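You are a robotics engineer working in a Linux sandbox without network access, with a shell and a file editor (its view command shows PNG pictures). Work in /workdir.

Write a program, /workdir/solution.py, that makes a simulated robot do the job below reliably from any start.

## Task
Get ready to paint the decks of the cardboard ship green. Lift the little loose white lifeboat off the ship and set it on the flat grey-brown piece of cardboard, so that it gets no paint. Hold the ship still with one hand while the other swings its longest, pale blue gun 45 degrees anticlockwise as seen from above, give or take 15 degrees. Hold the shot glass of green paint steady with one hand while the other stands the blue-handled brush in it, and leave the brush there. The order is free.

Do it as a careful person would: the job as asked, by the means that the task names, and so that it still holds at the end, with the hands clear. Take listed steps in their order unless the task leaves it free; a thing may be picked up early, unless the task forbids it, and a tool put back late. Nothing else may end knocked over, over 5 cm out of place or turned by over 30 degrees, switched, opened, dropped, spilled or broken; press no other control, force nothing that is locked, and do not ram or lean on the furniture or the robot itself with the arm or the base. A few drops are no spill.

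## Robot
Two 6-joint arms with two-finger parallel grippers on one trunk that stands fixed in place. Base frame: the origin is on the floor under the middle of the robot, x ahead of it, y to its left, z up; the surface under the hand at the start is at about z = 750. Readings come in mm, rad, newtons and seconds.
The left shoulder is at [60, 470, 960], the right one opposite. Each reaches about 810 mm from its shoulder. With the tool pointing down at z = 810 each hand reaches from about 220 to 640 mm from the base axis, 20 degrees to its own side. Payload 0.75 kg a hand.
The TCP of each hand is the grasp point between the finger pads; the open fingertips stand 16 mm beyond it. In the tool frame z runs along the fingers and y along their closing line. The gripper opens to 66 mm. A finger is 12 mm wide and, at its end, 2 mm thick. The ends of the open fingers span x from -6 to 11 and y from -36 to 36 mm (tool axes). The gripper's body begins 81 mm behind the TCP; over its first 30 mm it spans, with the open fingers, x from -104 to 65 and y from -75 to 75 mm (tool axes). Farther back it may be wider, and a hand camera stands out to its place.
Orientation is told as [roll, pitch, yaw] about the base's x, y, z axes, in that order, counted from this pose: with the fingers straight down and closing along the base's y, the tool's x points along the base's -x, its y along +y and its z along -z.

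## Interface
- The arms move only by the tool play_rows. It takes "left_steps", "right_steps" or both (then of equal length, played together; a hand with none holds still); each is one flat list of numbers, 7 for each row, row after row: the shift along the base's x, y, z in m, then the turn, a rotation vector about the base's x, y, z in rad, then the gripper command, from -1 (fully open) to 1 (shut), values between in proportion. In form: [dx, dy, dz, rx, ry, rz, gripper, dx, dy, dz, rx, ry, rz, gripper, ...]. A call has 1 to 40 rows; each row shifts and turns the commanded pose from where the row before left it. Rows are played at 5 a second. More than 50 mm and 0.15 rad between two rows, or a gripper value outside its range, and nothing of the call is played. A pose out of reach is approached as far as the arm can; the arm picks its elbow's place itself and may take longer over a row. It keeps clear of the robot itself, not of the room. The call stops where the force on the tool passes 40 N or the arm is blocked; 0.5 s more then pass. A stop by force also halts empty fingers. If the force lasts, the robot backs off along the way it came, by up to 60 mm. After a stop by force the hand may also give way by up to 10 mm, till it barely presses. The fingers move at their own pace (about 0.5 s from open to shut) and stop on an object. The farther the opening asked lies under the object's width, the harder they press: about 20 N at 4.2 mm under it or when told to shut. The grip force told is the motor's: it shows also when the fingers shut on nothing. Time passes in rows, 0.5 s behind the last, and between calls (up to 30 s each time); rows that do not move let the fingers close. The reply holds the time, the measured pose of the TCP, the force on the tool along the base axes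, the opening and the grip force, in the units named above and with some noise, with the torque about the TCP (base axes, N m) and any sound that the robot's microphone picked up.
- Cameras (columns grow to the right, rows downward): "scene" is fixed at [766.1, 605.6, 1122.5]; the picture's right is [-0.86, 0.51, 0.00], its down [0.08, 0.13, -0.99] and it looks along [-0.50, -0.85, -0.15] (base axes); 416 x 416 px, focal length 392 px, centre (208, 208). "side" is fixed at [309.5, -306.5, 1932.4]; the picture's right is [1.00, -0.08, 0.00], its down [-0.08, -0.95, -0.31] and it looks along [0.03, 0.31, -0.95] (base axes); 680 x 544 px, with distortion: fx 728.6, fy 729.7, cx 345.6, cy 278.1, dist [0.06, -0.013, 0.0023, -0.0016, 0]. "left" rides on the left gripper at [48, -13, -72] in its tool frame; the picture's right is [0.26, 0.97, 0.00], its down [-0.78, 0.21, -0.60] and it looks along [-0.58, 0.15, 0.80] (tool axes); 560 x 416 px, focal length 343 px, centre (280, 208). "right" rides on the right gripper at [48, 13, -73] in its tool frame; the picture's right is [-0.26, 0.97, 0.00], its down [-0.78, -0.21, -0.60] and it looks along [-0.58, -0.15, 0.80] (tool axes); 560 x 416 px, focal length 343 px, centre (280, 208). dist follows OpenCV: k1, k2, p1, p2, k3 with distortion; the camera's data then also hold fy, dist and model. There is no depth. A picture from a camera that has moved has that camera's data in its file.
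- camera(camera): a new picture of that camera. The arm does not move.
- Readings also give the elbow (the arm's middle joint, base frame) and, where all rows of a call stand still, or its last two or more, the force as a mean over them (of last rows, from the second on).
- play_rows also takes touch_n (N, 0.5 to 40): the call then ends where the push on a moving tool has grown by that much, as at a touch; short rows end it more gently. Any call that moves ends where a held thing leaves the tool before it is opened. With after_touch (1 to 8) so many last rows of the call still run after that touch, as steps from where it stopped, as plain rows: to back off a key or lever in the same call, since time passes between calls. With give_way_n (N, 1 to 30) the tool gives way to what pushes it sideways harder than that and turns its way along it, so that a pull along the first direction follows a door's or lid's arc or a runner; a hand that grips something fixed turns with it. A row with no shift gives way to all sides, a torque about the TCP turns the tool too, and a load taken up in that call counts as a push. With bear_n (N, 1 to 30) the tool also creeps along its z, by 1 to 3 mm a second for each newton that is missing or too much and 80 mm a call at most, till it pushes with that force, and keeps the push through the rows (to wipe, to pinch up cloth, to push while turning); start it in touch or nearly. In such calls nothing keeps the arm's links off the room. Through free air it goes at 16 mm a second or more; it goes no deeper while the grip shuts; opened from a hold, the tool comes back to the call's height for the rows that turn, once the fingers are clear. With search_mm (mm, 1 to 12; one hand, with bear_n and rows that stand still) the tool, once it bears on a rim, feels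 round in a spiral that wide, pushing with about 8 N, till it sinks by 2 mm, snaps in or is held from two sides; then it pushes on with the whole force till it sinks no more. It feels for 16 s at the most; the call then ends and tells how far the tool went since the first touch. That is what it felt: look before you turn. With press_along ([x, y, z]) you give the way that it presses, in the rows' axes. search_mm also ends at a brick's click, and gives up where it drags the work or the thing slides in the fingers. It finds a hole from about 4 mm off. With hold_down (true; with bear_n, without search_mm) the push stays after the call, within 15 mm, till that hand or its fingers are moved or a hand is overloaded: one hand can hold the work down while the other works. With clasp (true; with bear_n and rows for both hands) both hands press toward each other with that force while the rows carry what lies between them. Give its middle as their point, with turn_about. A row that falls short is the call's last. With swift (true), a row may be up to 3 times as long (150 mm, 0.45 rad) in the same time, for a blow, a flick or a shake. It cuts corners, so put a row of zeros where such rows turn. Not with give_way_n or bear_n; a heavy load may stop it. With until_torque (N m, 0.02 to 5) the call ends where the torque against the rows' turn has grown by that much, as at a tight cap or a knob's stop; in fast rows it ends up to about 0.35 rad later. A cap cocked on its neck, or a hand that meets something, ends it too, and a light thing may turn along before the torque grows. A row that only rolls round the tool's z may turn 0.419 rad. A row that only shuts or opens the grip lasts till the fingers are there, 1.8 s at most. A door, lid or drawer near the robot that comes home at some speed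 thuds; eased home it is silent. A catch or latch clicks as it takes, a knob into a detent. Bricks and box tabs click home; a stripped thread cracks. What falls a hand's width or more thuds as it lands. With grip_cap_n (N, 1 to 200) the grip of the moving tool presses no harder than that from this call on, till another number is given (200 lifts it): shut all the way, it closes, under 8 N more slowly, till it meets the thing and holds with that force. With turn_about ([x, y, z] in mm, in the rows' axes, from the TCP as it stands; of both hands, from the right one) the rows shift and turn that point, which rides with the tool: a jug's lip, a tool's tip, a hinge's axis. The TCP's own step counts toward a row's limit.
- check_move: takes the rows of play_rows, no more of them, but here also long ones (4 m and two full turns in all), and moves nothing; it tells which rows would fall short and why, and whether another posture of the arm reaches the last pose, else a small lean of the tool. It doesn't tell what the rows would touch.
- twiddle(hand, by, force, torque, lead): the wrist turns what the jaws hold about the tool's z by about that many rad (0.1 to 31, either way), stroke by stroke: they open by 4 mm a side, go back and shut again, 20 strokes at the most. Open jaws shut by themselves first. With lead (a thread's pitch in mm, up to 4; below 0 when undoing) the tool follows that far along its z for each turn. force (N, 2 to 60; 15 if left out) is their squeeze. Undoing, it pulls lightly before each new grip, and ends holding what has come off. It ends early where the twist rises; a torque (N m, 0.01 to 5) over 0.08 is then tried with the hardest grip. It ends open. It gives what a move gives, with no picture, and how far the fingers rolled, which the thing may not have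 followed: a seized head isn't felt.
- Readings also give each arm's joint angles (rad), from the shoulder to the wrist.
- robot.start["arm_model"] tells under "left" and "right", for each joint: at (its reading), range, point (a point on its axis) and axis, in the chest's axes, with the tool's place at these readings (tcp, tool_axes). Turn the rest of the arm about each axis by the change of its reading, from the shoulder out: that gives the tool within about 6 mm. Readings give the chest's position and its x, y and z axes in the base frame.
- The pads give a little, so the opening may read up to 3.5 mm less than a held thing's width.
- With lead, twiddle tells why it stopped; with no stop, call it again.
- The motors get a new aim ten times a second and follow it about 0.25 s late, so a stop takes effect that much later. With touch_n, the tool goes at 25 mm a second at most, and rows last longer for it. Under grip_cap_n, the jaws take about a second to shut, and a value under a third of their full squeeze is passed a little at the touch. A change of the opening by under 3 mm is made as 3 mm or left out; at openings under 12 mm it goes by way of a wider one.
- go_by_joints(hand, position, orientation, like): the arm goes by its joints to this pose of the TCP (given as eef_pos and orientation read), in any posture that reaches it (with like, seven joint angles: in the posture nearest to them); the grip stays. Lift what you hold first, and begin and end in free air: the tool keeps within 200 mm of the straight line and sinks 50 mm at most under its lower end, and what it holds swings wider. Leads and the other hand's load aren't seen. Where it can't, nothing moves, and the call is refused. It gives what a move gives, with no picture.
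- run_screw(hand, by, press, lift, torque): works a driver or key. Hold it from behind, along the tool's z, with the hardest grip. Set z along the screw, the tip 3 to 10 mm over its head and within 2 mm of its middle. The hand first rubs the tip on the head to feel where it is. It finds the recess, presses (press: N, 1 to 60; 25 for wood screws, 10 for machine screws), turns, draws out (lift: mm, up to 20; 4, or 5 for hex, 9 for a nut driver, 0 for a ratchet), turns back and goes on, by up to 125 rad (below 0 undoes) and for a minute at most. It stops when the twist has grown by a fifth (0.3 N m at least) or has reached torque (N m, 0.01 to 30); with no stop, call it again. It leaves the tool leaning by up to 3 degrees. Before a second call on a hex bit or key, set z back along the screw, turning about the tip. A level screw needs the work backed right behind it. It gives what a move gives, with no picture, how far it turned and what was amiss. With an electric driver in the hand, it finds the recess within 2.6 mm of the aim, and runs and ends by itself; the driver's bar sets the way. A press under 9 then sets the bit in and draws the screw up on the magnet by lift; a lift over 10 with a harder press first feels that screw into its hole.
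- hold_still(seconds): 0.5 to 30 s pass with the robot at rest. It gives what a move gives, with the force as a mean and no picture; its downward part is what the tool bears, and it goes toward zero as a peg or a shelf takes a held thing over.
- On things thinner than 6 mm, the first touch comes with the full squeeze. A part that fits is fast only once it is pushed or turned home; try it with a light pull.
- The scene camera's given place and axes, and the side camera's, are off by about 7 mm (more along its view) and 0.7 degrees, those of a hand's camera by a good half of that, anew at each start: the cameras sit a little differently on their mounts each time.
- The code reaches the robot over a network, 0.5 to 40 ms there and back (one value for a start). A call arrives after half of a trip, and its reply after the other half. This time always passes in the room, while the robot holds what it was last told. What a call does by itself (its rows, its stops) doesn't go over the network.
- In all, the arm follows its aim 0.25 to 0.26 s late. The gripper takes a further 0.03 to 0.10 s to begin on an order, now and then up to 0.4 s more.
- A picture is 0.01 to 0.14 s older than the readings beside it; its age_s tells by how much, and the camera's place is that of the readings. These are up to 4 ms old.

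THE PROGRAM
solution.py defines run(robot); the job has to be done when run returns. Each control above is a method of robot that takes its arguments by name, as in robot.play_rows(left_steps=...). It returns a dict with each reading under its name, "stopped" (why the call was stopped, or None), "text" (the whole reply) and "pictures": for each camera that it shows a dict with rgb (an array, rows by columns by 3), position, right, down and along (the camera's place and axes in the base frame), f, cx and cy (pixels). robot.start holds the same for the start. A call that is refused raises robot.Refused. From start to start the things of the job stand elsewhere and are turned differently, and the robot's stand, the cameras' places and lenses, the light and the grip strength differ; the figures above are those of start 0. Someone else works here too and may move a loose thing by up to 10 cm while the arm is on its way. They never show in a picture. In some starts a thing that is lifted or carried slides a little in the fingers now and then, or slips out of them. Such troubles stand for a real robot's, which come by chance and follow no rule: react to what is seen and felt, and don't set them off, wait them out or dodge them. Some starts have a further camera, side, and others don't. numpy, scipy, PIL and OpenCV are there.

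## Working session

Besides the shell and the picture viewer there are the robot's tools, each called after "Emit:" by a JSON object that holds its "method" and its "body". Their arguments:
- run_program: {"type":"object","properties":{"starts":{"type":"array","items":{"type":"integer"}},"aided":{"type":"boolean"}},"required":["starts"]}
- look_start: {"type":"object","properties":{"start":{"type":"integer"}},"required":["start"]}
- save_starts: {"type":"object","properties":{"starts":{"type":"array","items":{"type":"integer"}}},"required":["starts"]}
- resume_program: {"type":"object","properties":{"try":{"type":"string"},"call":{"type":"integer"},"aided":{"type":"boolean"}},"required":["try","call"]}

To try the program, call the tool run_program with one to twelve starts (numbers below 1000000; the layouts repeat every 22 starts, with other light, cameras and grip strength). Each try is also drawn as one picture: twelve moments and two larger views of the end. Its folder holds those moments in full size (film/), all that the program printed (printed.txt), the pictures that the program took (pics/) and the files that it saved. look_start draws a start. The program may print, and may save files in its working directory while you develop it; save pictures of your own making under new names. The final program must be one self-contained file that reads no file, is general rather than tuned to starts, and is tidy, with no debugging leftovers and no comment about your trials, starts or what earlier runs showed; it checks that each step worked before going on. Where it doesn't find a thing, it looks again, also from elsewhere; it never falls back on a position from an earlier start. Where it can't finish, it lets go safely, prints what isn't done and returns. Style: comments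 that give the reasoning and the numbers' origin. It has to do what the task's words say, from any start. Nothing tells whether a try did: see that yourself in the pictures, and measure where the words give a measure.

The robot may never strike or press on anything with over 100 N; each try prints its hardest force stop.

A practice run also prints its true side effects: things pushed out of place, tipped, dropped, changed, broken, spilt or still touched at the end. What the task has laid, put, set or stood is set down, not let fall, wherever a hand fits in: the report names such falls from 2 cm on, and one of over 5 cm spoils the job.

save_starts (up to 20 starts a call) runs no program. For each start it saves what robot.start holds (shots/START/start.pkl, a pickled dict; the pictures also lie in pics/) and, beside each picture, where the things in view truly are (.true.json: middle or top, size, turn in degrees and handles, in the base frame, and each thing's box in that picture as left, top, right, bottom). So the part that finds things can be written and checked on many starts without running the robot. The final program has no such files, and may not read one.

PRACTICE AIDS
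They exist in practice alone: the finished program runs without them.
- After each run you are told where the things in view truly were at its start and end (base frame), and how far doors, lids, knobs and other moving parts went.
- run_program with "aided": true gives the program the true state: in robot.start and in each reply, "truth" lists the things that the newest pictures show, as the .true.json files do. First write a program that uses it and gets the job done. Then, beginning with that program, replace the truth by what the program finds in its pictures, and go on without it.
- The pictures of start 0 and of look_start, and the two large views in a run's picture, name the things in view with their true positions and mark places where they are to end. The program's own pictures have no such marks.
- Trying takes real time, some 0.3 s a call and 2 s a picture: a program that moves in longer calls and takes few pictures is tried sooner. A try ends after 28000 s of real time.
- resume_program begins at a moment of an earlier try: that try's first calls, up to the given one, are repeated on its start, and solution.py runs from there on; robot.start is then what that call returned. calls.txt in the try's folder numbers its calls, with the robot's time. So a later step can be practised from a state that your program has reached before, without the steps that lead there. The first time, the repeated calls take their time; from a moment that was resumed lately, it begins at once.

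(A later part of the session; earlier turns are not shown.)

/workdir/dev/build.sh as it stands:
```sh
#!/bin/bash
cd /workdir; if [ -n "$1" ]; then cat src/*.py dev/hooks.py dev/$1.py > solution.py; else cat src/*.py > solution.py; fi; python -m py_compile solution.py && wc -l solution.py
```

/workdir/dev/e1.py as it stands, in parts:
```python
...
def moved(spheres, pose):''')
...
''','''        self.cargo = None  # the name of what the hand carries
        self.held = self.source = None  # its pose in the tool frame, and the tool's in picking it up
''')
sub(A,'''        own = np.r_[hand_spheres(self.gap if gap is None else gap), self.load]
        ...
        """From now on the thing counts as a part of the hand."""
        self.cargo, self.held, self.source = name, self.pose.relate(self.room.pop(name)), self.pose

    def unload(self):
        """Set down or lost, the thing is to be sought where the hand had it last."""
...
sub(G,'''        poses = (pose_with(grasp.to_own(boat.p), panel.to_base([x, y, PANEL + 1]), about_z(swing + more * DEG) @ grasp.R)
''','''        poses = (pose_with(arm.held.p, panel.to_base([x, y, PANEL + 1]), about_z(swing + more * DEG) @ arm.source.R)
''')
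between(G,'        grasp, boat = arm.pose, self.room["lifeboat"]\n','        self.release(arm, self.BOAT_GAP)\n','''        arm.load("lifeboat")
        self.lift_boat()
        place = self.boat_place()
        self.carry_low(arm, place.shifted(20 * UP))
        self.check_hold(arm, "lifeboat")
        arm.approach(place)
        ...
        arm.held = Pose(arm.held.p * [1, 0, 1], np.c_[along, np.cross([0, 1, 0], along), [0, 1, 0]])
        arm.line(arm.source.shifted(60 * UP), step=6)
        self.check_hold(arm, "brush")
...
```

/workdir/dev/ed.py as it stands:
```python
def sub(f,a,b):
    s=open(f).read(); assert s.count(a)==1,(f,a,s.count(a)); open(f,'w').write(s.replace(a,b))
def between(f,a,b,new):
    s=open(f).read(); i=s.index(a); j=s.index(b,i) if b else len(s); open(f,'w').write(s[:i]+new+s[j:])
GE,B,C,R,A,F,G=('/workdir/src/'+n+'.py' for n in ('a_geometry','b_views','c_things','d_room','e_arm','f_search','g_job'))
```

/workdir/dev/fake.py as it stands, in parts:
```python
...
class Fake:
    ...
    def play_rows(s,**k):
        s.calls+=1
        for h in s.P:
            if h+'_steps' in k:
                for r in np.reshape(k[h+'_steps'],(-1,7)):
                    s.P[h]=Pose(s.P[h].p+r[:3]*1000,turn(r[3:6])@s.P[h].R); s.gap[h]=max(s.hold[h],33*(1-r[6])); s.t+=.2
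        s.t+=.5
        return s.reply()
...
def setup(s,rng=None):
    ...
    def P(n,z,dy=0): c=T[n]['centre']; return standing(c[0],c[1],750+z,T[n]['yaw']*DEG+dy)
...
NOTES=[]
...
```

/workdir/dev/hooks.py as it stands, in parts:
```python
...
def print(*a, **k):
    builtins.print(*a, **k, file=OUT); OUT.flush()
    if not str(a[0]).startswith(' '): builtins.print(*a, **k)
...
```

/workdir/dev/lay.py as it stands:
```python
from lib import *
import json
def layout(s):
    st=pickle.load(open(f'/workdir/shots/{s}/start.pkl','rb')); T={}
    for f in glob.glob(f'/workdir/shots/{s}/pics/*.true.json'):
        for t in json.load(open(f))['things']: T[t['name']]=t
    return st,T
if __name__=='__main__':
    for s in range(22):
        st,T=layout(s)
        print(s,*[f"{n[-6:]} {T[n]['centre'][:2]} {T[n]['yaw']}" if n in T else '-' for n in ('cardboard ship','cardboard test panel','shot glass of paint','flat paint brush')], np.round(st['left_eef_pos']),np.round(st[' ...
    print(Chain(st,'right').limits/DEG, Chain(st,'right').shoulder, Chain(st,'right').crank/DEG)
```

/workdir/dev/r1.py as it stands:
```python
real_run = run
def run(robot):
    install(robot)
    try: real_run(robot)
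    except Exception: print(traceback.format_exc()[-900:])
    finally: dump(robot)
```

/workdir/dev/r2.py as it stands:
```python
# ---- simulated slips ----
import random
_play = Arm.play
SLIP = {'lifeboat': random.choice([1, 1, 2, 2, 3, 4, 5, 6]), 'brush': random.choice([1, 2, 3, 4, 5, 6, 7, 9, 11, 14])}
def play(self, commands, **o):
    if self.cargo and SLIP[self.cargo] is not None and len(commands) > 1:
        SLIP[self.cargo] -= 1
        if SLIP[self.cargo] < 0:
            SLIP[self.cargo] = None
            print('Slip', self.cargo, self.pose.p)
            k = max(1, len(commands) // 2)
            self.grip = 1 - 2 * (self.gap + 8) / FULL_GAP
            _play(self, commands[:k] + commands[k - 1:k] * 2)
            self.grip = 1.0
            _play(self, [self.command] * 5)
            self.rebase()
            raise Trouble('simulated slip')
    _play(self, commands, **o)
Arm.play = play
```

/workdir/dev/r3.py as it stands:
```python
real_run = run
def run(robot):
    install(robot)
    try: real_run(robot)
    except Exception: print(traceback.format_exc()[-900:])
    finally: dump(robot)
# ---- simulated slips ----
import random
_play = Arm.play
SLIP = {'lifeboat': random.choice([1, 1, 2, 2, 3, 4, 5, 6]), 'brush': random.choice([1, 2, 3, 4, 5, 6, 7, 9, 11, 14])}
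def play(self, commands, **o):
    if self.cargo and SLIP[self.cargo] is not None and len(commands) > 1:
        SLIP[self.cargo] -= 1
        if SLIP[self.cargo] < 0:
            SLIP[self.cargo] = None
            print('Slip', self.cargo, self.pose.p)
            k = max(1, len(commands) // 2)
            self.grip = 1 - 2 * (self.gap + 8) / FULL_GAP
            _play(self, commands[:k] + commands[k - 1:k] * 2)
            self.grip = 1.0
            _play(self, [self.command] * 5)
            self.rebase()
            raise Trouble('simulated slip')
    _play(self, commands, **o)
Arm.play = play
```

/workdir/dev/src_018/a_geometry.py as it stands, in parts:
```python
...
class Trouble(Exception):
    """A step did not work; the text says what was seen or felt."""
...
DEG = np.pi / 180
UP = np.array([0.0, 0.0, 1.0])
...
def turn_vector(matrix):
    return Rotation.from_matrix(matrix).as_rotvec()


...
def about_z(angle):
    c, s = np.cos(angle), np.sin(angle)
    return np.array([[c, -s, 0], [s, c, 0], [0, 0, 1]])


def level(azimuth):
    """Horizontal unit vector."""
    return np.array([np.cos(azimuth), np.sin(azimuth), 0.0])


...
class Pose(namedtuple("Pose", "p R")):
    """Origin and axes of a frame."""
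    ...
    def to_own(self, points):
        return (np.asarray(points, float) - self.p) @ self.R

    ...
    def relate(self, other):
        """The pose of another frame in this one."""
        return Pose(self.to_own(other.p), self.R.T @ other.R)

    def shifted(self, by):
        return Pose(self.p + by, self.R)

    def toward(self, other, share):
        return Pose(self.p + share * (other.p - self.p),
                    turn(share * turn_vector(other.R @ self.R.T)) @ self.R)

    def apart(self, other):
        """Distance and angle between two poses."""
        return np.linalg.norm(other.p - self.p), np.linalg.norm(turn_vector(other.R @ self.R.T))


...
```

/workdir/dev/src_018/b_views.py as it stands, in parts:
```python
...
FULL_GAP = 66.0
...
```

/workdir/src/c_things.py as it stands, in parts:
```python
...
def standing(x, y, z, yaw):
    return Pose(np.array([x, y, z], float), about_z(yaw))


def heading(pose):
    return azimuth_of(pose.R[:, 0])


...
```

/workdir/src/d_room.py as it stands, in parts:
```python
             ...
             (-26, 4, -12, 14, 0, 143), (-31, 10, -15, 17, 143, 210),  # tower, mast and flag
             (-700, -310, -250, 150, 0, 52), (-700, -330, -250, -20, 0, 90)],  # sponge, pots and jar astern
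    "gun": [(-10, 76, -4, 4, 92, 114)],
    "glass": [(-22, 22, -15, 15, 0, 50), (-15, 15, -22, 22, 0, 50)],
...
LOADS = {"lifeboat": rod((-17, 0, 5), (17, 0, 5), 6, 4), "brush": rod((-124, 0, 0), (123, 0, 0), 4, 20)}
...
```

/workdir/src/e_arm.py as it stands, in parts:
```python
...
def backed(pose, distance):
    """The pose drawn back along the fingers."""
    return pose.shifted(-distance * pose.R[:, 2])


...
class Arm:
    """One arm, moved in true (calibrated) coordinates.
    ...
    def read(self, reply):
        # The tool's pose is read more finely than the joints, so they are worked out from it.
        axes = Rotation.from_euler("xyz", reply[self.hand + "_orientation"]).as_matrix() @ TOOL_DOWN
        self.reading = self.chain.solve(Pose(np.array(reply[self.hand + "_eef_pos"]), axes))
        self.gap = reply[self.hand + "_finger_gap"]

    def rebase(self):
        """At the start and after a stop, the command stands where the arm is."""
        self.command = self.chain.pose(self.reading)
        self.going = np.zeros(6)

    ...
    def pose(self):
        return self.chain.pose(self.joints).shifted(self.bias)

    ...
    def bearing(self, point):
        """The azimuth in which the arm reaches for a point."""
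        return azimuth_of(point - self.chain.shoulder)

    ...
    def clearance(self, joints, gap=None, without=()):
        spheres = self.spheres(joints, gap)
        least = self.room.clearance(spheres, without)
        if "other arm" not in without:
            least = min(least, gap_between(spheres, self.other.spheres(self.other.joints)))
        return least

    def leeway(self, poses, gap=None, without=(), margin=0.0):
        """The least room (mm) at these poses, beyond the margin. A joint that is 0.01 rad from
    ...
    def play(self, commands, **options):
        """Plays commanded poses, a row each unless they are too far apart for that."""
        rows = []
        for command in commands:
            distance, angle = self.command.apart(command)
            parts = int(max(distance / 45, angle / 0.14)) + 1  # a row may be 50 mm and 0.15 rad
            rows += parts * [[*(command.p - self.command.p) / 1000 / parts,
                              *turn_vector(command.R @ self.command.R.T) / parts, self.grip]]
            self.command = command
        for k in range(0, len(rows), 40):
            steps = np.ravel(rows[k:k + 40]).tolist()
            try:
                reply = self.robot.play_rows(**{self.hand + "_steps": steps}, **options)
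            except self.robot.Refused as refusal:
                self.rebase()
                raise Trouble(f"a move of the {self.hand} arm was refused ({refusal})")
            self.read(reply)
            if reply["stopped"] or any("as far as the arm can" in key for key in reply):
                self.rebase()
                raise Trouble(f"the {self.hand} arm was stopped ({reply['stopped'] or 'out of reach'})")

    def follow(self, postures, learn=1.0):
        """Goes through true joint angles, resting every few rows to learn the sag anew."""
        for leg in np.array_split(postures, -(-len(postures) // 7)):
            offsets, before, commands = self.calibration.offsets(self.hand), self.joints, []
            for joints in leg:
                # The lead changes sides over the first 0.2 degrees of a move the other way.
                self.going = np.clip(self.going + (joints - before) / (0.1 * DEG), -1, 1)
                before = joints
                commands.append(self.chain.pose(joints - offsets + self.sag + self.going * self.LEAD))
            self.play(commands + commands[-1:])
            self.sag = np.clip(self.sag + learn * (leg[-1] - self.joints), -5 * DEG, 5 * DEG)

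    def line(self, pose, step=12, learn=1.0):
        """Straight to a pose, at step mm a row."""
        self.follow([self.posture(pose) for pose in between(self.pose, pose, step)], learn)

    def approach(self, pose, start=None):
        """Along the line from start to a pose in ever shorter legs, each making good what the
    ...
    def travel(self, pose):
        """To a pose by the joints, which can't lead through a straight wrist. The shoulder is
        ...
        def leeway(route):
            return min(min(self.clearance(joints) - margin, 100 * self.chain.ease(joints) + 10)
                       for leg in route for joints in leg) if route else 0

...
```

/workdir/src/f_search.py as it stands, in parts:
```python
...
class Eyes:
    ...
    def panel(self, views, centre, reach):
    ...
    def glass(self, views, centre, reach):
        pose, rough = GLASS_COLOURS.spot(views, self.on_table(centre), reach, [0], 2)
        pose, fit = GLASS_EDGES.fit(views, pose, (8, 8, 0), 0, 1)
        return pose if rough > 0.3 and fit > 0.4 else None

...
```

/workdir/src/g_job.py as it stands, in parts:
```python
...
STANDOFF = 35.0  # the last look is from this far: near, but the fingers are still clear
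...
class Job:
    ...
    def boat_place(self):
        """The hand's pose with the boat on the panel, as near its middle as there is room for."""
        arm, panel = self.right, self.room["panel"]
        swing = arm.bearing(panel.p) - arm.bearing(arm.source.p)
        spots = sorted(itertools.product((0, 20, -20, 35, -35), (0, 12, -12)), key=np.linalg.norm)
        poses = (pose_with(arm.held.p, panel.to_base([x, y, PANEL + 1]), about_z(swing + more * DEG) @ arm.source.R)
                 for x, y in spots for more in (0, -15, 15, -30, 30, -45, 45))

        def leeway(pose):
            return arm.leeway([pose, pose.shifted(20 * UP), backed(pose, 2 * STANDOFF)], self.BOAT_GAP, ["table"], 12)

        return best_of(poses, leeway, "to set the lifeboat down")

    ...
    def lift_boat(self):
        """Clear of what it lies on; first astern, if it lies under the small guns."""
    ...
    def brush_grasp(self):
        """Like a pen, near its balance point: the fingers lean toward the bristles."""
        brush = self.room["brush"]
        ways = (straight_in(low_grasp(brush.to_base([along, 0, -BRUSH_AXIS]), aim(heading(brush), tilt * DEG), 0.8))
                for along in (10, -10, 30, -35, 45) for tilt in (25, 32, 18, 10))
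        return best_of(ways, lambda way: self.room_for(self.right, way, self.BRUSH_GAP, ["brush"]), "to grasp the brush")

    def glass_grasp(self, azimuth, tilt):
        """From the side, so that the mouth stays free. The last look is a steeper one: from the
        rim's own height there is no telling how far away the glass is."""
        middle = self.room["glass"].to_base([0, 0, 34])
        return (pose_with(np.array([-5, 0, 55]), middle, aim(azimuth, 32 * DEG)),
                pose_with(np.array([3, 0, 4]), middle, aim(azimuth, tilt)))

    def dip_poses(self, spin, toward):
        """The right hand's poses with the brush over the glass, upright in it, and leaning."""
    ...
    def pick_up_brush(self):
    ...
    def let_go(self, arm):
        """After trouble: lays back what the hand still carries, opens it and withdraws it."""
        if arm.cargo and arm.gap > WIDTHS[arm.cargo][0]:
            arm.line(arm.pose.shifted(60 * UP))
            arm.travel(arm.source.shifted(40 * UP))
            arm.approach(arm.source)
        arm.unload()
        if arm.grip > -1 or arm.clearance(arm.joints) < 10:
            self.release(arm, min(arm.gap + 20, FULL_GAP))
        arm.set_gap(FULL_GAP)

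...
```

View /workdir/start0/pics/000_side.png

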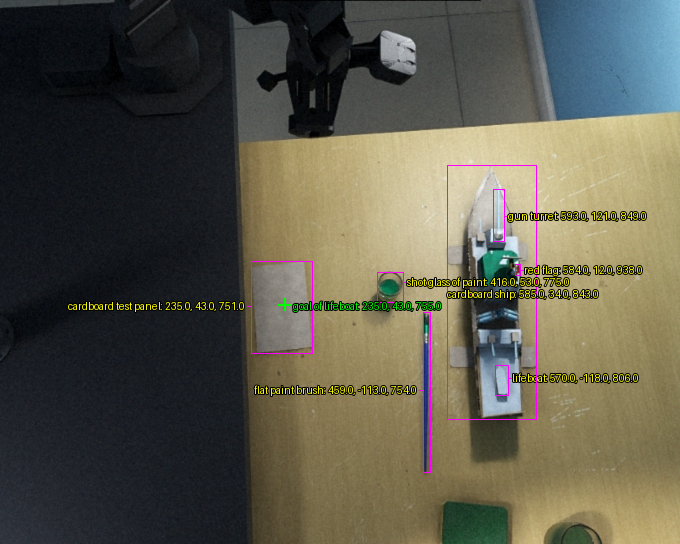

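```bash
cd /workdir && cp -r src dev/src_019 && python - <<'E'
import sys; sys.path.insert(0,'dev')
from ed import *
sub(R,"""             (-700, -310, -250, 150, 0, 52), (-700, -330, -250, -20, 0, 90)],  # sponge, pots and jar astern
""","""             (-405, -326, -10, 95, 0, 36), (-700, -405, -20, 95, 0, 55),  # sponge and pots astern
             (-700, -330, -250, -20, 0, 90)],  # rinsing jar
""")
sub(G,"""                for along in (10, -10, 30, -35, 45) for tilt in (25, 32, 18, 10))""",
"""                for along in (10, -10, 30, -35, 45, -60) for tilt in (25, 32, 18, 10, 0))""")
sub(A,"""        self.held = self.source = None  # its pose in the tool frame, and the tool's in picking it up
""","""        self.held = None  # its pose in the tool frame
        self.trail = []  # the postures since it was picked up
""")
sub(A,"""        rows = []
        for command in commands:
            distance, angle = self.command.apart(command)
            parts = int(max(distance / 45, angle / 0.14)) + 1  # a row may be 50 mm and 0.15 rad
            rows += parts * [[*(command.p - self.command.p) / 1000 / parts,
                              *turn_vector(command.R @ self.command.R.T) / parts, self.grip]]
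            self.command = command
        for k in range(0, len(rows), 40):
            steps = np.ravel(rows[k:k + 40]).tolist()
            try:
                reply = self.robot.play_rows(**{self.hand + "_steps": steps}, **options)
            except self.robot.Refused as refusal:
                self.rebase()
                raise Trouble(f"a move of the {self.hand} arm was refused ({refusal})")
            self.read(reply)
            if reply["stopped"] or any("as far as the arm can" in key for key in reply):
                self.rebase()
                raise Trouble(f"the {self.hand} arm was stopped ({reply['stopped'] or 'out of reach'})")
""","""        steps = []
        for a, b in zip([self.command] + commands, commands):
            distance, angle = a.apart(b)
            parts = int(max(distance / 45, angle / 0.14)) + 1  # a row may be 50 mm and 0.15 rad
            steps += parts * [*(b.p - a.p) / 1000 / parts, *turn_vector(b.R @ a.R.T) / parts, self.grip]
        try:
            reply = self.robot.play_rows(**{self.hand + "_steps": [float(step) for step in steps]}, **options)
        except self.robot.Refused as refusal:
            raise Trouble(f"a move of the {self.hand} arm was refused ({refusal})")
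        self.command = commands[-1]
        self.read(reply)
        if reply["stopped"] or any("as far as the arm can" in key for key in reply):
            self.rebase()
            raise Trouble(f"the {self.hand} arm was stopped ({reply['stopped'] or 'out of reach'})")
""")
sub(A,"""            self.play(commands + commands[-1:])
            self.sag""","""            self.trail += list(leg)
            self.play(commands + commands[-1:])
            self.sag""")
sub(A,"""        self.cargo, self.held, self.source = name, self.pose.relate(self.room.pop(name)), self.pose

""","""        self.cargo, self.held, self.trail = name, self.pose.relate(self.room.pop(name)), [self.joints]

    def retrace(self):
        \"\"\"Back along the way that the cargo came, from wherever in its last leg the arm was stopped.\"\"\"
        back = self.trail[::-1]
        self.follow(back[np.linalg.norm(back[:8] - self.joints, axis=1).argmin():], learn=0.7)

""")
sub(G,"""            arm.line(arm.pose.shifted(60 * UP))
            arm.travel(arm.source.shifted(40 * UP))
            arm.approach(arm.source)
""","""            arm.retrace()
""")
sub(G,"""        arm, panel = self.right, self.room["panel"]
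        swing = arm.bearing(panel.p) - arm.bearing(arm.source.p)
""","""        arm, panel, tool = self.right, self.room["panel"], self.right.pose
        swing = arm.bearing(panel.p) - arm.bearing(tool.p)
""")
sub(G,"about_z(swing + more * DEG) @ arm.source.R)","about_z(swing + more * DEG) @ tool.R)")
sub(G,"""        self.lift_boat()
        place = self.boat_place()
""","""        place = self.boat_place()
        self.lift_boat()
""")
sub(G,"arm.line(arm.source.shifted(60 * UP), step=6)","arm.line(arm.pose.shifted(60 * UP), step=6)")
sub('dev/r2.py',"            self.rebase()\n","")
E
grep -n "source" src/*; grep -n "rows\|40" runs/018_start40/calls.txt | head -5; python - <<'E'
import re,glob
m=0
for f in glob.glob('/workdir/runs/01[6-9]_start*/calls.txt'):
    t=open(f).read()
print(t[:1500])
E
```

```text
1:1 2.2 s play_rows
2:2 4.3 s play_rows
3:3 6.4 s play_rows
4:4 8.3 s play_rows
7:7 11.1 s play_rows
1 2.2 s play_rows
2 4.3 s play_rows
3 6.4 s play_rows
4 8.3 s play_rows
5 9.3 s hold_still
6 9.3 s camera
7 11.1 s play_rows
8 12.6 s play_rows
9 13.6 s hold_still
10 13.6 s camera
11 15.8 s play_rows
12 17.7 s play_rows
13 19.6 s play_rows
14 20.6 s hold_still
15 20.6 s camera
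16 22.7 s play_rows
17 24.6 s play_rows
18 26.5 s play_rows
19 27.5 s hold_still
20 27.5 s camera
21 29.7 s play_rows
22 31.8 s play_rows
23 32.8 s hold_still
24 32.8 s camera
25 35.9 s play_rows
26 39.0 s play_rows
27 40.0 s hold_still
28 40.0 s camera
29 41.9 s play_rows
30 43.6 s play_rows
31 45.4 s play_rows
32 46.4 s hold_still
33 46.4 s camera
34 48.1 s play_rows
35 49.6 s play_rows
36 50.6 s hold_still
37 50.6 s camera
38 52.7 s play_rows
39 54.6 s play_rows
40 56.5 s play_rows
41 57.5 s hold_still
42 57.6 s camera
43 59.7 s play_rows
44 61.6 s play_rows
45 63.5 s play_rows
46 64.5 s hold_still
47 64.5 s camera
48 66.6 s play_rows
49 68.5 s play_rows
50 69.5 s hold_still
51 69.5 s camera
52 72.7 s play_rows
53 75.8 s play_rows
54 76.8 s hold_still
55 76.8 s camera
56 78.9 s play_rows
57 90.8 s play_rows
58 92.7 s play_rows
59 93.7 s hold_still
60 93.7 s camera
61 96.0 s play_rows
62 97.5 s play_rows
63 99.4 s play_rows
64 100.4 s hold_still
65 100.4 s camera
66 102.7 s play_rows
67 104.2 s play_rows
68 105.6 s play_rows
69 106.7 s play_rows
70 107.6 s play_rows
71 108.5 s play_rows
72 111.5 s play_rows
73 113.2 s play_rows
74 115.4 s play_rows
75 117.0 s play_rows
76 118.9 s play_rows
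77 120.6 s
```

```bash
cd /workdir/dev && cat > x1.py <<'E'
from fake import *
import fake
name=sys.argv[1]; part=int(sys.argv[2]); N=int(sys.argv[3])
bad=0;n=0
for s in range(part,22,2):
  for k in range(N):
    rng=np.random.default_rng(100*s+k); NOTES.clear()
    job,rb,true=setup(s); room=job.room
    for _ in range(100):
        d=rng.uniform(50,100)*level(rng.uniform(0,7)); P=Pose(true[name].p+d,about_z(rng.uniform(-10,10)*DEG)@true[name].R)
        sp={'brush':LOADS['brush'],'glass':np.array([[0,0,25,23.]]),'panel':np.array([[x,y,2,3] for x in (-75,-37,0,37,75) for y in (-45,0,45)])}[name]
        onp=room['panel'].to_own(moved(sp,P)[:,:3])
        if room.clearance(moved(sp,P),[name,'table'])>5 and (name=='panel' or not (np.abs(onp[:,:2])<[80,50]).all(1).any()) and moved(sp,P)[:,1].max()<300: break
    true[name]=room[name]=P; n+=1
    try: (job.move_lifeboat if name=='panel' else job.stand_brush)()
    except Trouble as e: bad+=1; print(s,k,room['ship'].to_own(P.p).round(),P.p.round(),round(heading(P)/DEG),'FAIL '+str(e)+' @'+' '.join(f.name for f in traceback.extract_tb(e.__traceback__)[1:-2]),flush=True)
print(bad,n)
E
(timeout 560 python x1.py brush 0 8 > o0.txt 2>&1 &  timeout 560 python x1.py brush 1 8 > o1.txt 2>&1; wait); cat o0.txt o1.txt
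```

```text
/workdir/src/e_arm.py:110: UserWarning: Gimbal lock detected. Setting third angle to zero since it is not possible to uniquely determine all angles.
  reply = self.robot.play_rows(**{self.hand + "_steps": [float(step) for step in steps]}, **options)
0 88
9 6 [-4. 94.  4.] [491.  40. 754.] 79 FAIL there is no room to grasp the brush @stand_brush pick_up_brush close_in brush_grasp
1 88
```

```bash
cd /workdir/dev && (timeout 560 python -W ignore x1.py glass 0 5 > o0.txt 2>&1 &  timeout 560 python -W ignore x1.py glass 1 5 > o1.txt 2>&1; wait); cat o0.txt o1.txt;  (timeout 260 python -W ignore x1.py panel 0 5 > o0.txt 2>&1 &  timeout 260 python -W ignore x1.py panel 1 5 > o1.txt 2>&1; wait); cat o0.txt o1.txt
```

```text
10 1 [167.  87.   0.] [516. 159. 750.] -179 FAIL there is no room to stand the brush in the glass @
10 3 [206. 185.   0.] [423. 208. 750.] -173 FAIL there is no room to stand the brush in the glass @
10 4 [192. 139.   0.] [467. 190. 750.] 180 FAIL there is no room to stand the brush in the glass @
12 0 [123.  88.   0.] [511. 165. 750.] -76 FAIL there is no room to stand the brush in the glass @
12 1 [142. 140.   0.] [460. 190. 750.] -85 FAIL there is no room to stand the brush in the glass @
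12 4 [149. 116.   0.] [485. 194. 750.] -73 FAIL there is no room to stand the brush in the glass @
16 2 [171.  98.   0.] [455. 214. 750.] -52 FAIL there is no room to stand the brush in the glass @
16 4 [ 0. 90.  0.] [445.  44. 750.] -59 FAIL there is no room to stand the brush in the glass @
20 2 [134.  68.   0.] [481. 124. 750.] -158 FAIL there is no room to stand the brush in the glass @
20 3 [149.  72.   0.] [479. 140. 750.] -168 FAIL there is no room to stand the brush in the glass @
10 55
9 1 [136. 148.   0.] [452. 184. 750.] 176 FAIL there is no room to stand the brush in the glass @
19 3 [174. 123.   0.] [431. 220. 750.] -19 FAIL there is no room to stand the brush in the glass @
19 4 [187. 174.   0.] [382. 238. 750.] -33 FAIL there is no room to stand the brush in the glass @
3 55
0 55
0 55
```

```bash
cd /workdir/dev && for r in 014 015 016 017 018; do python sm.py $r | grep -o "[a-z]* moved [-0-9,]*" | awk '{print $1}' | sort | uniq -c | tr '\n' ' '; echo; done; cat > x2.py <<'E'
from fake import *
for s,p in [(10,(516,159)),(10,(423,208)),(10,(467,190)),(12,(511,165)),(12,(460,190)),(12,(485,194)),(16,(455,214)),(16,(445,44)),(20,(481,124)),(9,(452,184)),(19,(431,220)),(19,(382,238))]:
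    job,rb,true=setup(s); room=job.room
    true['glass']=room['glass']=glass=standing(*p,750,0)
    job.pick_up_brush(); right,left=job.arms
    apart = ["glass", "table", "other arm"]
    H=[]
    for more,tilt in itertools.product(range(-90,91,15),(64,56,45)):
        lookout,pose=job.glass_grasp(left.bearing(glass.p)+more*DEG,tilt*DEG)
        H.append((round(left.leeway([pose, pose.toward(lookout, 0.5), lookout, backed(pose, 2 * STANDOFF)], FULL_GAP, apart)),more,tilt))
    D=[]
    for spin,side in itertools.product(range(0,360,10),(0,180)):
        poses=job.dip_poses(spin*DEG,(spin+side)*DEG)
        D.append((round(max(-99,right.leeway(poses + [backed(poses[-1], 2 * STANDOFF)], 44, apart))),spin,side))
    print(s,p,sorted(H)[::-1][:3],sorted(D)[::-1][:3])
E
python -W ignore x2.py
```

```text
      1 lifeboat 
      3 brush       9 lifeboat       7 panel 
      1 brush       5 lifeboat 
      1 brush       4 lifeboat 
      2 brush       1 lifeboat Traceback (most recent call last):
  File "/workdir/dev/x2.py", line 10, in <module>
    H.append((round(left.leeway([pose, pose.toward(lookout, 0.5), lookout, backed(pose, 2 * STANDOFF)], FULL_GAP, apart)),more,tilt))
              ~~~~~^^^^^^^^^^^^^^^^^^^^^^^^^^^^^^^^^^^^^^^^^^^^^^^^^^^^^^^^^^^^^^^^^^^^^^^^^^^^^^^^^^^^^^^^^^^^^^^^^^^^^^
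OverflowError: cannot convert float infinity to integer
```

```bash
cd /workdir/dev && sed -i 's/H.append((round(left.leeway(\(.*\), FULL_GAP, apart))/H.append((round(max(-99,left.leeway(\1, FULL_GAP, apart)))/' x2.py && python -W ignore x2.py
```

```text
10 (516, 159) [(31, 45, 56), (31, 45, 45), (30, 45, 64)] [(-9, 330, 0), (-9, 320, 180), (-9, 320, 0)]
10 (423, 208) [(53, 60, 45), (53, -60, 45), (50, 75, 45)] [(-6, 340, 0), (-13, 310, 0), (-15, 330, 180)]
10 (467, 190) [(48, 60, 45), (46, -60, 45), (42, 60, 56)] [(-12, 330, 180), (-12, 330, 0), (-14, 350, 180)]
12 (511, 165) [(21, 60, 64), (20, 60, 56), (20, 30, 64)] [(-7, 320, 180), (-7, 320, 0), (-9, 330, 180)]
12 (460, 190) [(49, 60, 45), (44, -60, 45), (43, 60, 56)] [(-10, 320, 180), (-14, 330, 180), (-14, 330, 0)]
12 (485, 194) [(43, 60, 45), (40, 45, 56), (39, 60, 56)] [(-5, 330, 180), (-11, 320, 0), (-14, 330, 0)]
16 (455, 214) [(36, 45, 56), (35, 60, 56), (35, 60, 45)] [(-16, 340, 180), (-16, 320, 0), (-22, 330, 180)]
16 (445, 44) [(29, 45, 56), (29, 45, 45), (28, 60, 45)] [(27, 290, 0), (27, 280, 0), (21, 300, 180)]
20 (481, 124) [(19, 30, 64), (18, 30, 56), (17, 30, 45)] [(13, 290, 0), (2, 310, 180), (-1, 300, 0)]
9 (452, 184) [(50, 60, 45), (48, -60, 45), (43, 60, 56)] [(-6, 340, 0), (-6, 320, 180), (-7, 300, 0)]
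19 (431, 220) [(53, 60, 45), (50, 75, 45), (44, 60, 56)] [(-9, 330, 180), (-9, 330, 0), (-15, 340, 180)]
19 (382, 238) [(52, 75, 45), (52, -75, 45), (49, 90, 45)] [(-8, 340, 180), (-8, 340, 0), (-8, 330, 180)]
```

```bash
cd /workdir && cat > dev/r2.py <<'E'
# ---- simulated slips and stops ----
import random
_play = Arm.play
SLIP = {'lifeboat': random.choice([0, 1, 1, 2, 2, 3, 4, 5, 6]), 'brush': random.choice([1, 2, 3, 4, 5, 6, 7, 9, 11, 14])}
STOP = 1.0
def play(self, commands, **o):
    if self.cargo and SLIP[self.cargo] is not None and len(commands) > 1:
        SLIP[self.cargo] -= 1
        if SLIP[self.cargo] < 0:
            SLIP[self.cargo] = None
            k = max(1, len(commands) // 2)
            if random.random() < STOP:
                print('Stop', self.cargo, self.pose.p)
                _play(self, commands[:k] + commands[k - 1:k])
                raise Trouble('simulated stop')
            print('Slip', self.cargo, self.pose.p)
            self.grip = 1 - 2 * (self.gap + 8) / FULL_GAP
            _play(self, commands[:k] + commands[k - 1:k] * 2)
            self.grip = 1.0
            _play(self, [self.command] * 5)
            raise Trouble('simulated slip')
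    _play(self, commands, **o)
Arm.play = play
E
cat dev/r1.py dev/r2.py > dev/r3.py; dev/build.sh r3; cd dev; python -W ignore fake.py move_lifeboat,swing_gun,stand_brush all r | cut -c1-200
```

```text
1741 solution.py
0 | 275s 158 calls cpu1.1 | to set the lifeboat do#5:15 | to lift the lifeboat#2:6 | to carry the lifeboat#8:3
1 | 264s 153 calls cpu0.9 | to carry the lifeboat#7:5
2 | 268s 155 calls cpu0.9 | to carry the lifeboat#7:3
3 | 271s 156 calls cpu1.2 | to carry the lifeboat#7:2
4 | 275s 159 calls cpu0.9 | to grasp the lifeboat#2:2 | to lift the lifeboat#4:9 | to carry the lifeboat#8:2
5 | 265s 153 calls cpu0.9 | to lift the lifeboat#3:5 | to carry the lifeboat#7:4
6 | 270s 156 calls cpu1.2 | to set the lifeboat do#3:12 | to carry the lifeboat#10:5
7 | 274s 159 calls cpu1.1 | to set the lifeboat do#3:15 | to lift the lifeboat#2:5 | to carry the lifeboat#7:6
8 | 267s 155 calls cpu0.9 | to carry the lifeboat#7:2
9 | 271s 158 calls cpu1.1 | to carry the lifeboat#18:4
10 | 275s 160 calls cpu1.4 | to grasp the lifeboat#2:2 | to lift the lifeboat#2:2 | to carry the lifeboat#16:1
11 | 272s 155 calls cpu1.2 | to carry the lifeboat#7:2
12 | 266s 154 calls cpu1.2 | to carry the lifeboat#7:2
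13 | 270s 157 calls cpu1.0 | to lift the lifeboat#3:2 | to carry the lifeboat#8:5
14 | 272s 159 calls cpu1.4 | to lift the lifeboat#2:1 | to carry the lifeboat#14:8 | for the right arm to g#25:-0
15 | 264s 155 calls cpu0.8 | to lift the lifeboat#2:2 | to carry the lifeboat#7:3
16 | 265s 152 calls cpu1.0 | to set the lifeboat do#3:4 | to carry the lifeboat#7:3
17 | 272s 158 calls cpu1.3 | to lift the lifeboat#3:5 | to carry the lifeboat#16:4
18 | 271s 155 calls cpu1.1 | to carry the lifeboat#7:2
19 | 270s 156 calls cpu1.2 | to set the lifeboat do#3:2 | to carry the lifeboat#8:2
20 | 269s 156 calls cpu1.4 | to carry the lifeboat#8:2 | for the right arm to g#25:-2
21 | 273s 158 calls cpu1.1 | to lift the lifeboat#3:7 | to carry the lifeboat#8:2
```

Emit:
{"method": "run_program", "body": {"starts": [51,52,53,54,55,56], "aided": true}}

```text
start 51: the program ran to its end; ended at 530 s after 316 calls; force stops 0; side effects: none; picture: runs/020_start51/film.png
truly, at the start (base frame, mm): lifeboat middle [520.0, -168.0, 806.0], turned -90.0 degrees; cardboard test panel middle [229.0, -161.0, 751.0], turned 0.0 degrees; cardboard ship middle [535.0, -16.0, 843.0], turned -96.0 degrees; gun turret middle [543.0, 71.0, 849.0], turned to 0.0 degrees (shut 0.0, open 70.0); shot glass of paint middle [330.0, -27.0, 775.0], turned 86.0 degrees; flat paint brush middle [342.0, -274.0, 754.0], turned -3.0 degrees; red flag middle [534.0, -38.0, 938.0], turned -96.0 degrees; sponge middle [455.0, -375.0, 766.0]; empty shot glass middle [490.0, -475.0, 775.0], turned -90.0 degrees; rinse jar middle [590.0, -410.0, 792.0], turned -90.0 degrees
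truly, at the end (base frame, mm): lifeboat middle [232.0, -160.0, 757.0], turned -46.0 degrees; cardboard test panel middle [229.0, -161.0, 751.0], turned 0.0 degrees; cardboard ship middle [535.0, -15.0, 843.0], turned -96.0 degrees; gun turret middle [533.0, 68.0, 849.0], turned to 43.7 degrees (shut 0.0, open 70.0); shot glass of paint middle [337.0, -30.0, 775.0], turned 86.0 degrees; flat paint brush middle [282.0, -31.0, 868.0], turned 1.0 degrees; round paint brush middle [415.0, -546.0, 753.0], turned 88.0 degrees; red paint pot cap middle [510.0, -565.0, 798.0], turned -90.0 degrees; empty shot glass middle [490.0, -475.0, 775.0], turned -90.0 degrees; sponge middle [455.0, -375.0, 766.0]; red paint pot middle [510.0, -565.0, 775.0], turned -90.0 degrees; rinse jar middle [590.0, -410.0, 792.0], turned -90.0 degrees; grey paint pot cap middle [620.0, -550.0, 798.0], turned -90.0 degrees
truly, parts that move: gun turret turns from 0 (shut) to 70 (open) degrees: 0 at the start, -0.6 to 43.7 on the way, 43.7 at the end; lamp arm turns from 0 (shut) to 35 (open) degrees: 0 at the start, 0 to 0 on the way, 0 at the end
Stop lifeboat [ 441.  -217.2  842.4]
Trouble: simulated stop
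Stop brush [315.3 -47.7 889.5]
Trouble: simulated stop
All three steps are done and checked.

start 52: the program ran to its end; ended at 516 s after 313 calls; force stops 0; side effects: none; picture: runs/020_start52/film.png
truly, at the start (base frame, mm): lifeboat middle [570.0, -168.0, 806.0], turned -90.0 degrees; cardboard test panel middle [280.0, -97.0, 751.0], turned -38.0 degrees; cardboard ship middle [585.0, -16.0, 843.0], turned -96.0 degrees; gun turret middle [593.0, 71.0, 849.0], turned to 0.0 degrees (shut 0.0, open 70.0); shot glass of paint middle [402.0, 108.0, 775.0], turned 14.0 degrees; flat paint brush middle [425.0, -130.0, 754.0], turned -95.0 degrees; red flag middle [584.0, -38.0, 938.0], turned -96.0 degrees; sponge middle [505.0, -375.0, 766.0]
truly, at the end (base frame, mm): lifeboat middle [280.0, -97.0, 757.0], turned -62.0 degrees; cardboard test panel middle [280.0, -97.0, 751.0], turned -38.0 degrees; cardboard ship middle [585.0, -17.0, 843.0], turned -97.0 degrees; gun turret middle [585.0, 67.0, 849.0], turned to 44.8 degrees (shut 0.0, open 70.0); shot glass of paint middle [405.0, 108.0, 775.0], turned 15.0 degrees; flat paint brush middle [353.0, 98.0, 867.0], turned 11.0 degrees; round paint brush middle [465.0, -546.0, 753.0], turned 88.0 degrees; sponge middle [505.0, -375.0, 766.0]; empty shot glass middle [540.0, -475.0, 775.0], turned -90.0 degrees; red paint pot cap middle [560.0, -565.0, 798.0], turned -90.0 degrees; red paint pot middle [560.0, -565.0, 775.0], turned -90.0 degrees
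truly, parts that move: gun turret turns from 0 (shut) to 70 (open) degrees: 0 at the start, -0.2 to 45 on the way, 44.8 at the end; lamp arm turns from 0 (shut) to 35 (open) degrees: 0 at the start, 0 to 0 on the way, 0 at the end
Stop lifeboat [ 569.7 -174.7  819.4]
Trouble: simulated stop
Stop brush [399.5  88.  891.1]
Trouble: simulated stop
All three steps are done and checked.

start 53: the program ran to its end; ended at 518 s after 311 calls; force stops 0; side effects: none; picture: runs/020_start53/film.png
truly, at the start (base frame, mm): lifeboat middle [570.0, -118.0, 806.0], turned -90.0 degrees; cardboard test panel middle [228.0, 25.0, 751.0], turned 53.0 degrees; cardboard ship middle [585.0, 34.0, 843.0], turned -96.0 degrees; gun turret middle [593.0, 121.0, 849.0], turned to 0.0 degrees (shut 0.0, open 70.0); shot glass of paint middle [369.0, 161.0, 775.0], turned 179.0 degrees; flat paint brush middle [408.0, -10.0, 754.0], turned 80.0 degrees; red flag middle [584.0, 12.0, 938.0], turned -96.0 degrees
truly, at the end (base frame, mm): lifeboat middle [229.0, 26.0, 757.0], turned -49.0 degrees; cardboard test panel middle [228.0, 25.0, 751.0], turned 53.0 degrees; cardboard ship middle [584.0, 35.0, 843.0], turned -96.0 degrees; gun turret middle [582.0, 119.0, 849.0], turned to 43.7 degrees (shut 0.0, open 70.0); shot glass of paint middle [372.0, 160.0, 775.0], turned 179.0 degrees; flat paint brush middle [320.0, 151.0, 868.0], turned 8.0 degrees; round paint brush middle [465.0, -496.0, 753.0], turned 88.0 degrees; red paint pot cap middle [560.0, -515.0, 798.0], turned -90.0 degrees; empty shot glass middle [540.0, -425.0, 775.0], turned -90.0 degrees; sponge middle [505.0, -325.0, 766.0]; red paint pot middle [560.0, -515.0, 775.0],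 turned -90.0 degrees
truly, parts that move: gun turret turns from 0 (shut) to 70 (open) degrees: 0 at the start, 0 to 43.8 on the way, 43.7 at the end; lamp arm turns from 0 (shut) to 35 (open) degrees: 0 at the start, 0 to 0 on the way, 0 at the end
Stop lifeboat [413.5 -94.3 795. ]
Trouble: simulated stop
Stop brush [377.  137.6 896. ]
Trouble: simulated stop
All three steps are done and checked.

start 54: the program ran to its end; ended at 488 s after 300 calls; force stops 0; side effects: none; picture: runs/020_start54/film.png
truly, at the start (base frame, mm): lifeboat middle [570.0, -168.0, 806.0], turned -90.0 degrees; cardboard test panel middle [296.0, -85.0, 751.0], turned -31.0 degrees; cardboard ship middle [585.0, -16.0, 843.0], turned -96.0 degrees; gun turret middle [593.0, 71.0, 849.0], turned to 0.0 degrees (shut 0.0, open 70.0); shot glass of paint middle [436.0, 150.0, 775.0], turned -173.0 degrees; flat paint brush middle [460.0, -163.0, 754.0], turned 83.0 degrees; red flag middle [584.0, -38.0, 938.0], turned -96.0 degrees
truly, at the end (base frame, mm): lifeboat middle [292.0, -86.0, 757.0], turned -64.0 degrees; cardboard test panel middle [296.0, -85.0, 751.0], turned -31.0 degrees; cardboard ship middle [582.0, -21.0, 843.0], turned -98.0 degrees; gun turret middle [584.0, 63.0, 849.0], turned to 45.7 degrees (shut 0.0, open 70.0); shot glass of paint middle [438.0, 150.0, 775.0], turned -172.0 degrees; flat paint brush middle [385.0, 149.0, 868.0], turned 0.0 degrees; round paint brush middle [465.0, -546.0, 753.0], turned 88.0 degrees; red paint pot cap middle [560.0, -565.0, 798.0], turned -90.0 degrees; empty shot glass middle [540.0, -475.0, 775.0], turned -90.0 degrees; sponge middle [505.0, -375.0, 766.0]; red paint pot middle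 [560.0, -565.0, 775.0], turned -90.0 degrees
truly, parts that move: gun turret turns from 0 (shut) to 70 (open) degrees: 0 at the start, -0.4 to 45.7 on the way, 45.7 at the end; lamp arm turns from 0 (shut) to 35 (open) degrees: 0 at the start, 0 to 0 on the way, 0 at the end
Stop lifeboat [ 487.5 -192.5  845.2]
Trouble: simulated stop
Stop brush [ 456.5 -156.8 1113.3]
Trouble: simulated stop
All three steps are done and checked.

start 55: the program ran to its end; ended at 502 s after 308 calls; force stops 0; side effects: none; picture: runs/020_start55/film.png
truly, at the start (base frame, mm): lifeboat middle [520.0, -168.0, 806.0], turned -90.0 degrees; cardboard test panel middle [264.0, -170.0, 751.0], turned 32.0 degrees; cardboard ship middle [535.0, -16.0, 843.0], turned -96.0 degrees; gun turret middle [543.0, 71.0, 849.0], turned to 0.0 degrees (shut 0.0, open 70.0); shot glass of paint middle [370.0, 14.0, 775.0], turned -143.0 degrees; flat paint brush middle [409.0, -163.0, 754.0], turned 83.0 degrees; red flag middle [534.0, -38.0, 938.0], turned -96.0 degrees; sponge middle [455.0, -375.0, 766.0]
truly, at the end (base frame, mm): lifeboat middle [264.0, -169.0, 757.0], turned -68.0 degrees; cardboard test panel middle [264.0, -170.0, 751.0], turned 32.0 degrees; cardboard ship middle [535.0, -16.0, 843.0], turned -96.0 degrees; gun turret middle [533.0, 68.0, 849.0], turned to 44.1 degrees (shut 0.0, open 70.0); shot glass of paint middle [374.0, 14.0, 775.0], turned -142.0 degrees; flat paint brush middle [322.0, 4.0, 867.0], turned 11.0 degrees; round paint brush middle [415.0, -546.0, 753.0], turned 88.0 degrees; red paint pot cap middle [510.0, -565.0, 798.0], turned -90.0 degrees; empty shot glass middle [490.0, -475.0, 775.0], turned -90.0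 degrees; sponge middle [455.0, -375.0, 766.0]; red paint pot middle [510.0, -565.0, 775.0], turned -90.0 degrees; rinse jar middle [590.0, -410.0, 792.0], turned -90.0 degrees; grey paint pot cap middle [620.0, -550.0, 798.0], turned -90.0 degrees
truly, parts that move: gun turret turns from 0 (shut) to 70 (open) degrees: 0 at the start, -0.1 to 44.4 on the way, 44.1 at the end; lamp arm turns from 0 (shut) to 35 (open) degrees: 0 at the start, 0 to 0 on the way, 0 at the end
Stop lifeboat [ 260.1 -167.2  799.6]
Trouble: simulated stop
Stop brush [ 401.4 -112.5 1074.6]
Trouble: simulated stop
All three steps are done and checked.

start 56: the program ran to its end; ended at 492 s after 299 calls; force stops 0; side effects: none; picture: runs/020_start56/film.png
truly, at the start (base frame, mm): lifeboat middle [570.0, -118.0, 806.0], turned -90.0 degrees; cardboard test panel middle [269.0, -11.0, 751.0], turned -137.0 degrees; cardboard ship middle [585.0, 34.0, 843.0], turned -96.0 degrees; gun turret middle [593.0, 121.0, 849.0], turned to 0.0 degrees (shut 0.0, open 70.0); shot glass of paint middle [447.0, 119.0, 775.0], turned -80.0 degrees; flat paint brush middle [397.0, -104.0, 754.0], turned 85.0 degrees; red flag middle [584.0, 12.0, 938.0], turned -96.0 degrees; sponge middle [505.0, -325.0, 766.0]
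truly, at the end (base frame, mm): lifeboat middle [268.0, -12.0, 757.0], turned -57.0 degrees; cardboard test panel middle [270.0, -11.0, 751.0], turned -137.0 degrees; cardboard ship middle [586.0, 34.0, 843.0], turned -96.0 degrees; gun turret middle [584.0, 118.0, 849.0], turned to 45.2 degrees (shut 0.0, open 70.0); shot glass of paint middle [446.0, 119.0, 775.0], turned -80.0 degrees; flat paint brush middle [392.0, 120.0, 867.0], turned -2.0 degrees; round paint brush middle [465.0, -496.0, 753.0], turned 88.0 degrees; red paint pot cap middle [560.0, -515.0, 798.0], turned -90.0 degrees; empty shot glass middle [540.0, -425.0, 775.0], turned -90.0 degrees; sponge middle [505.0, -325.0, 766.0]; red paint pot middle [560.0, -515.0, 775.0], turned -90.0 degrees
truly, parts that move: gun turret turns from 0 (shut) to 70 (open) degrees: 0 at the start, 0 to 45.2 on the way, 45.2 at the end; lamp arm turns from 0 (shut) to 35 (open) degrees: 0 at the start, 0 to 0 on the way, 0 at the end; dryer switch slides from 0 (shut) to 22 (open) mm: -0 at the start, -0 to -0 on the way, -0 at the end
Stop lifeboat [484.9 -95.3 799.6]
Trouble: simulated stop
Stop brush [448.7  97.8 924.4]
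Trouble: simulated stop
All three steps are done and checked.
```

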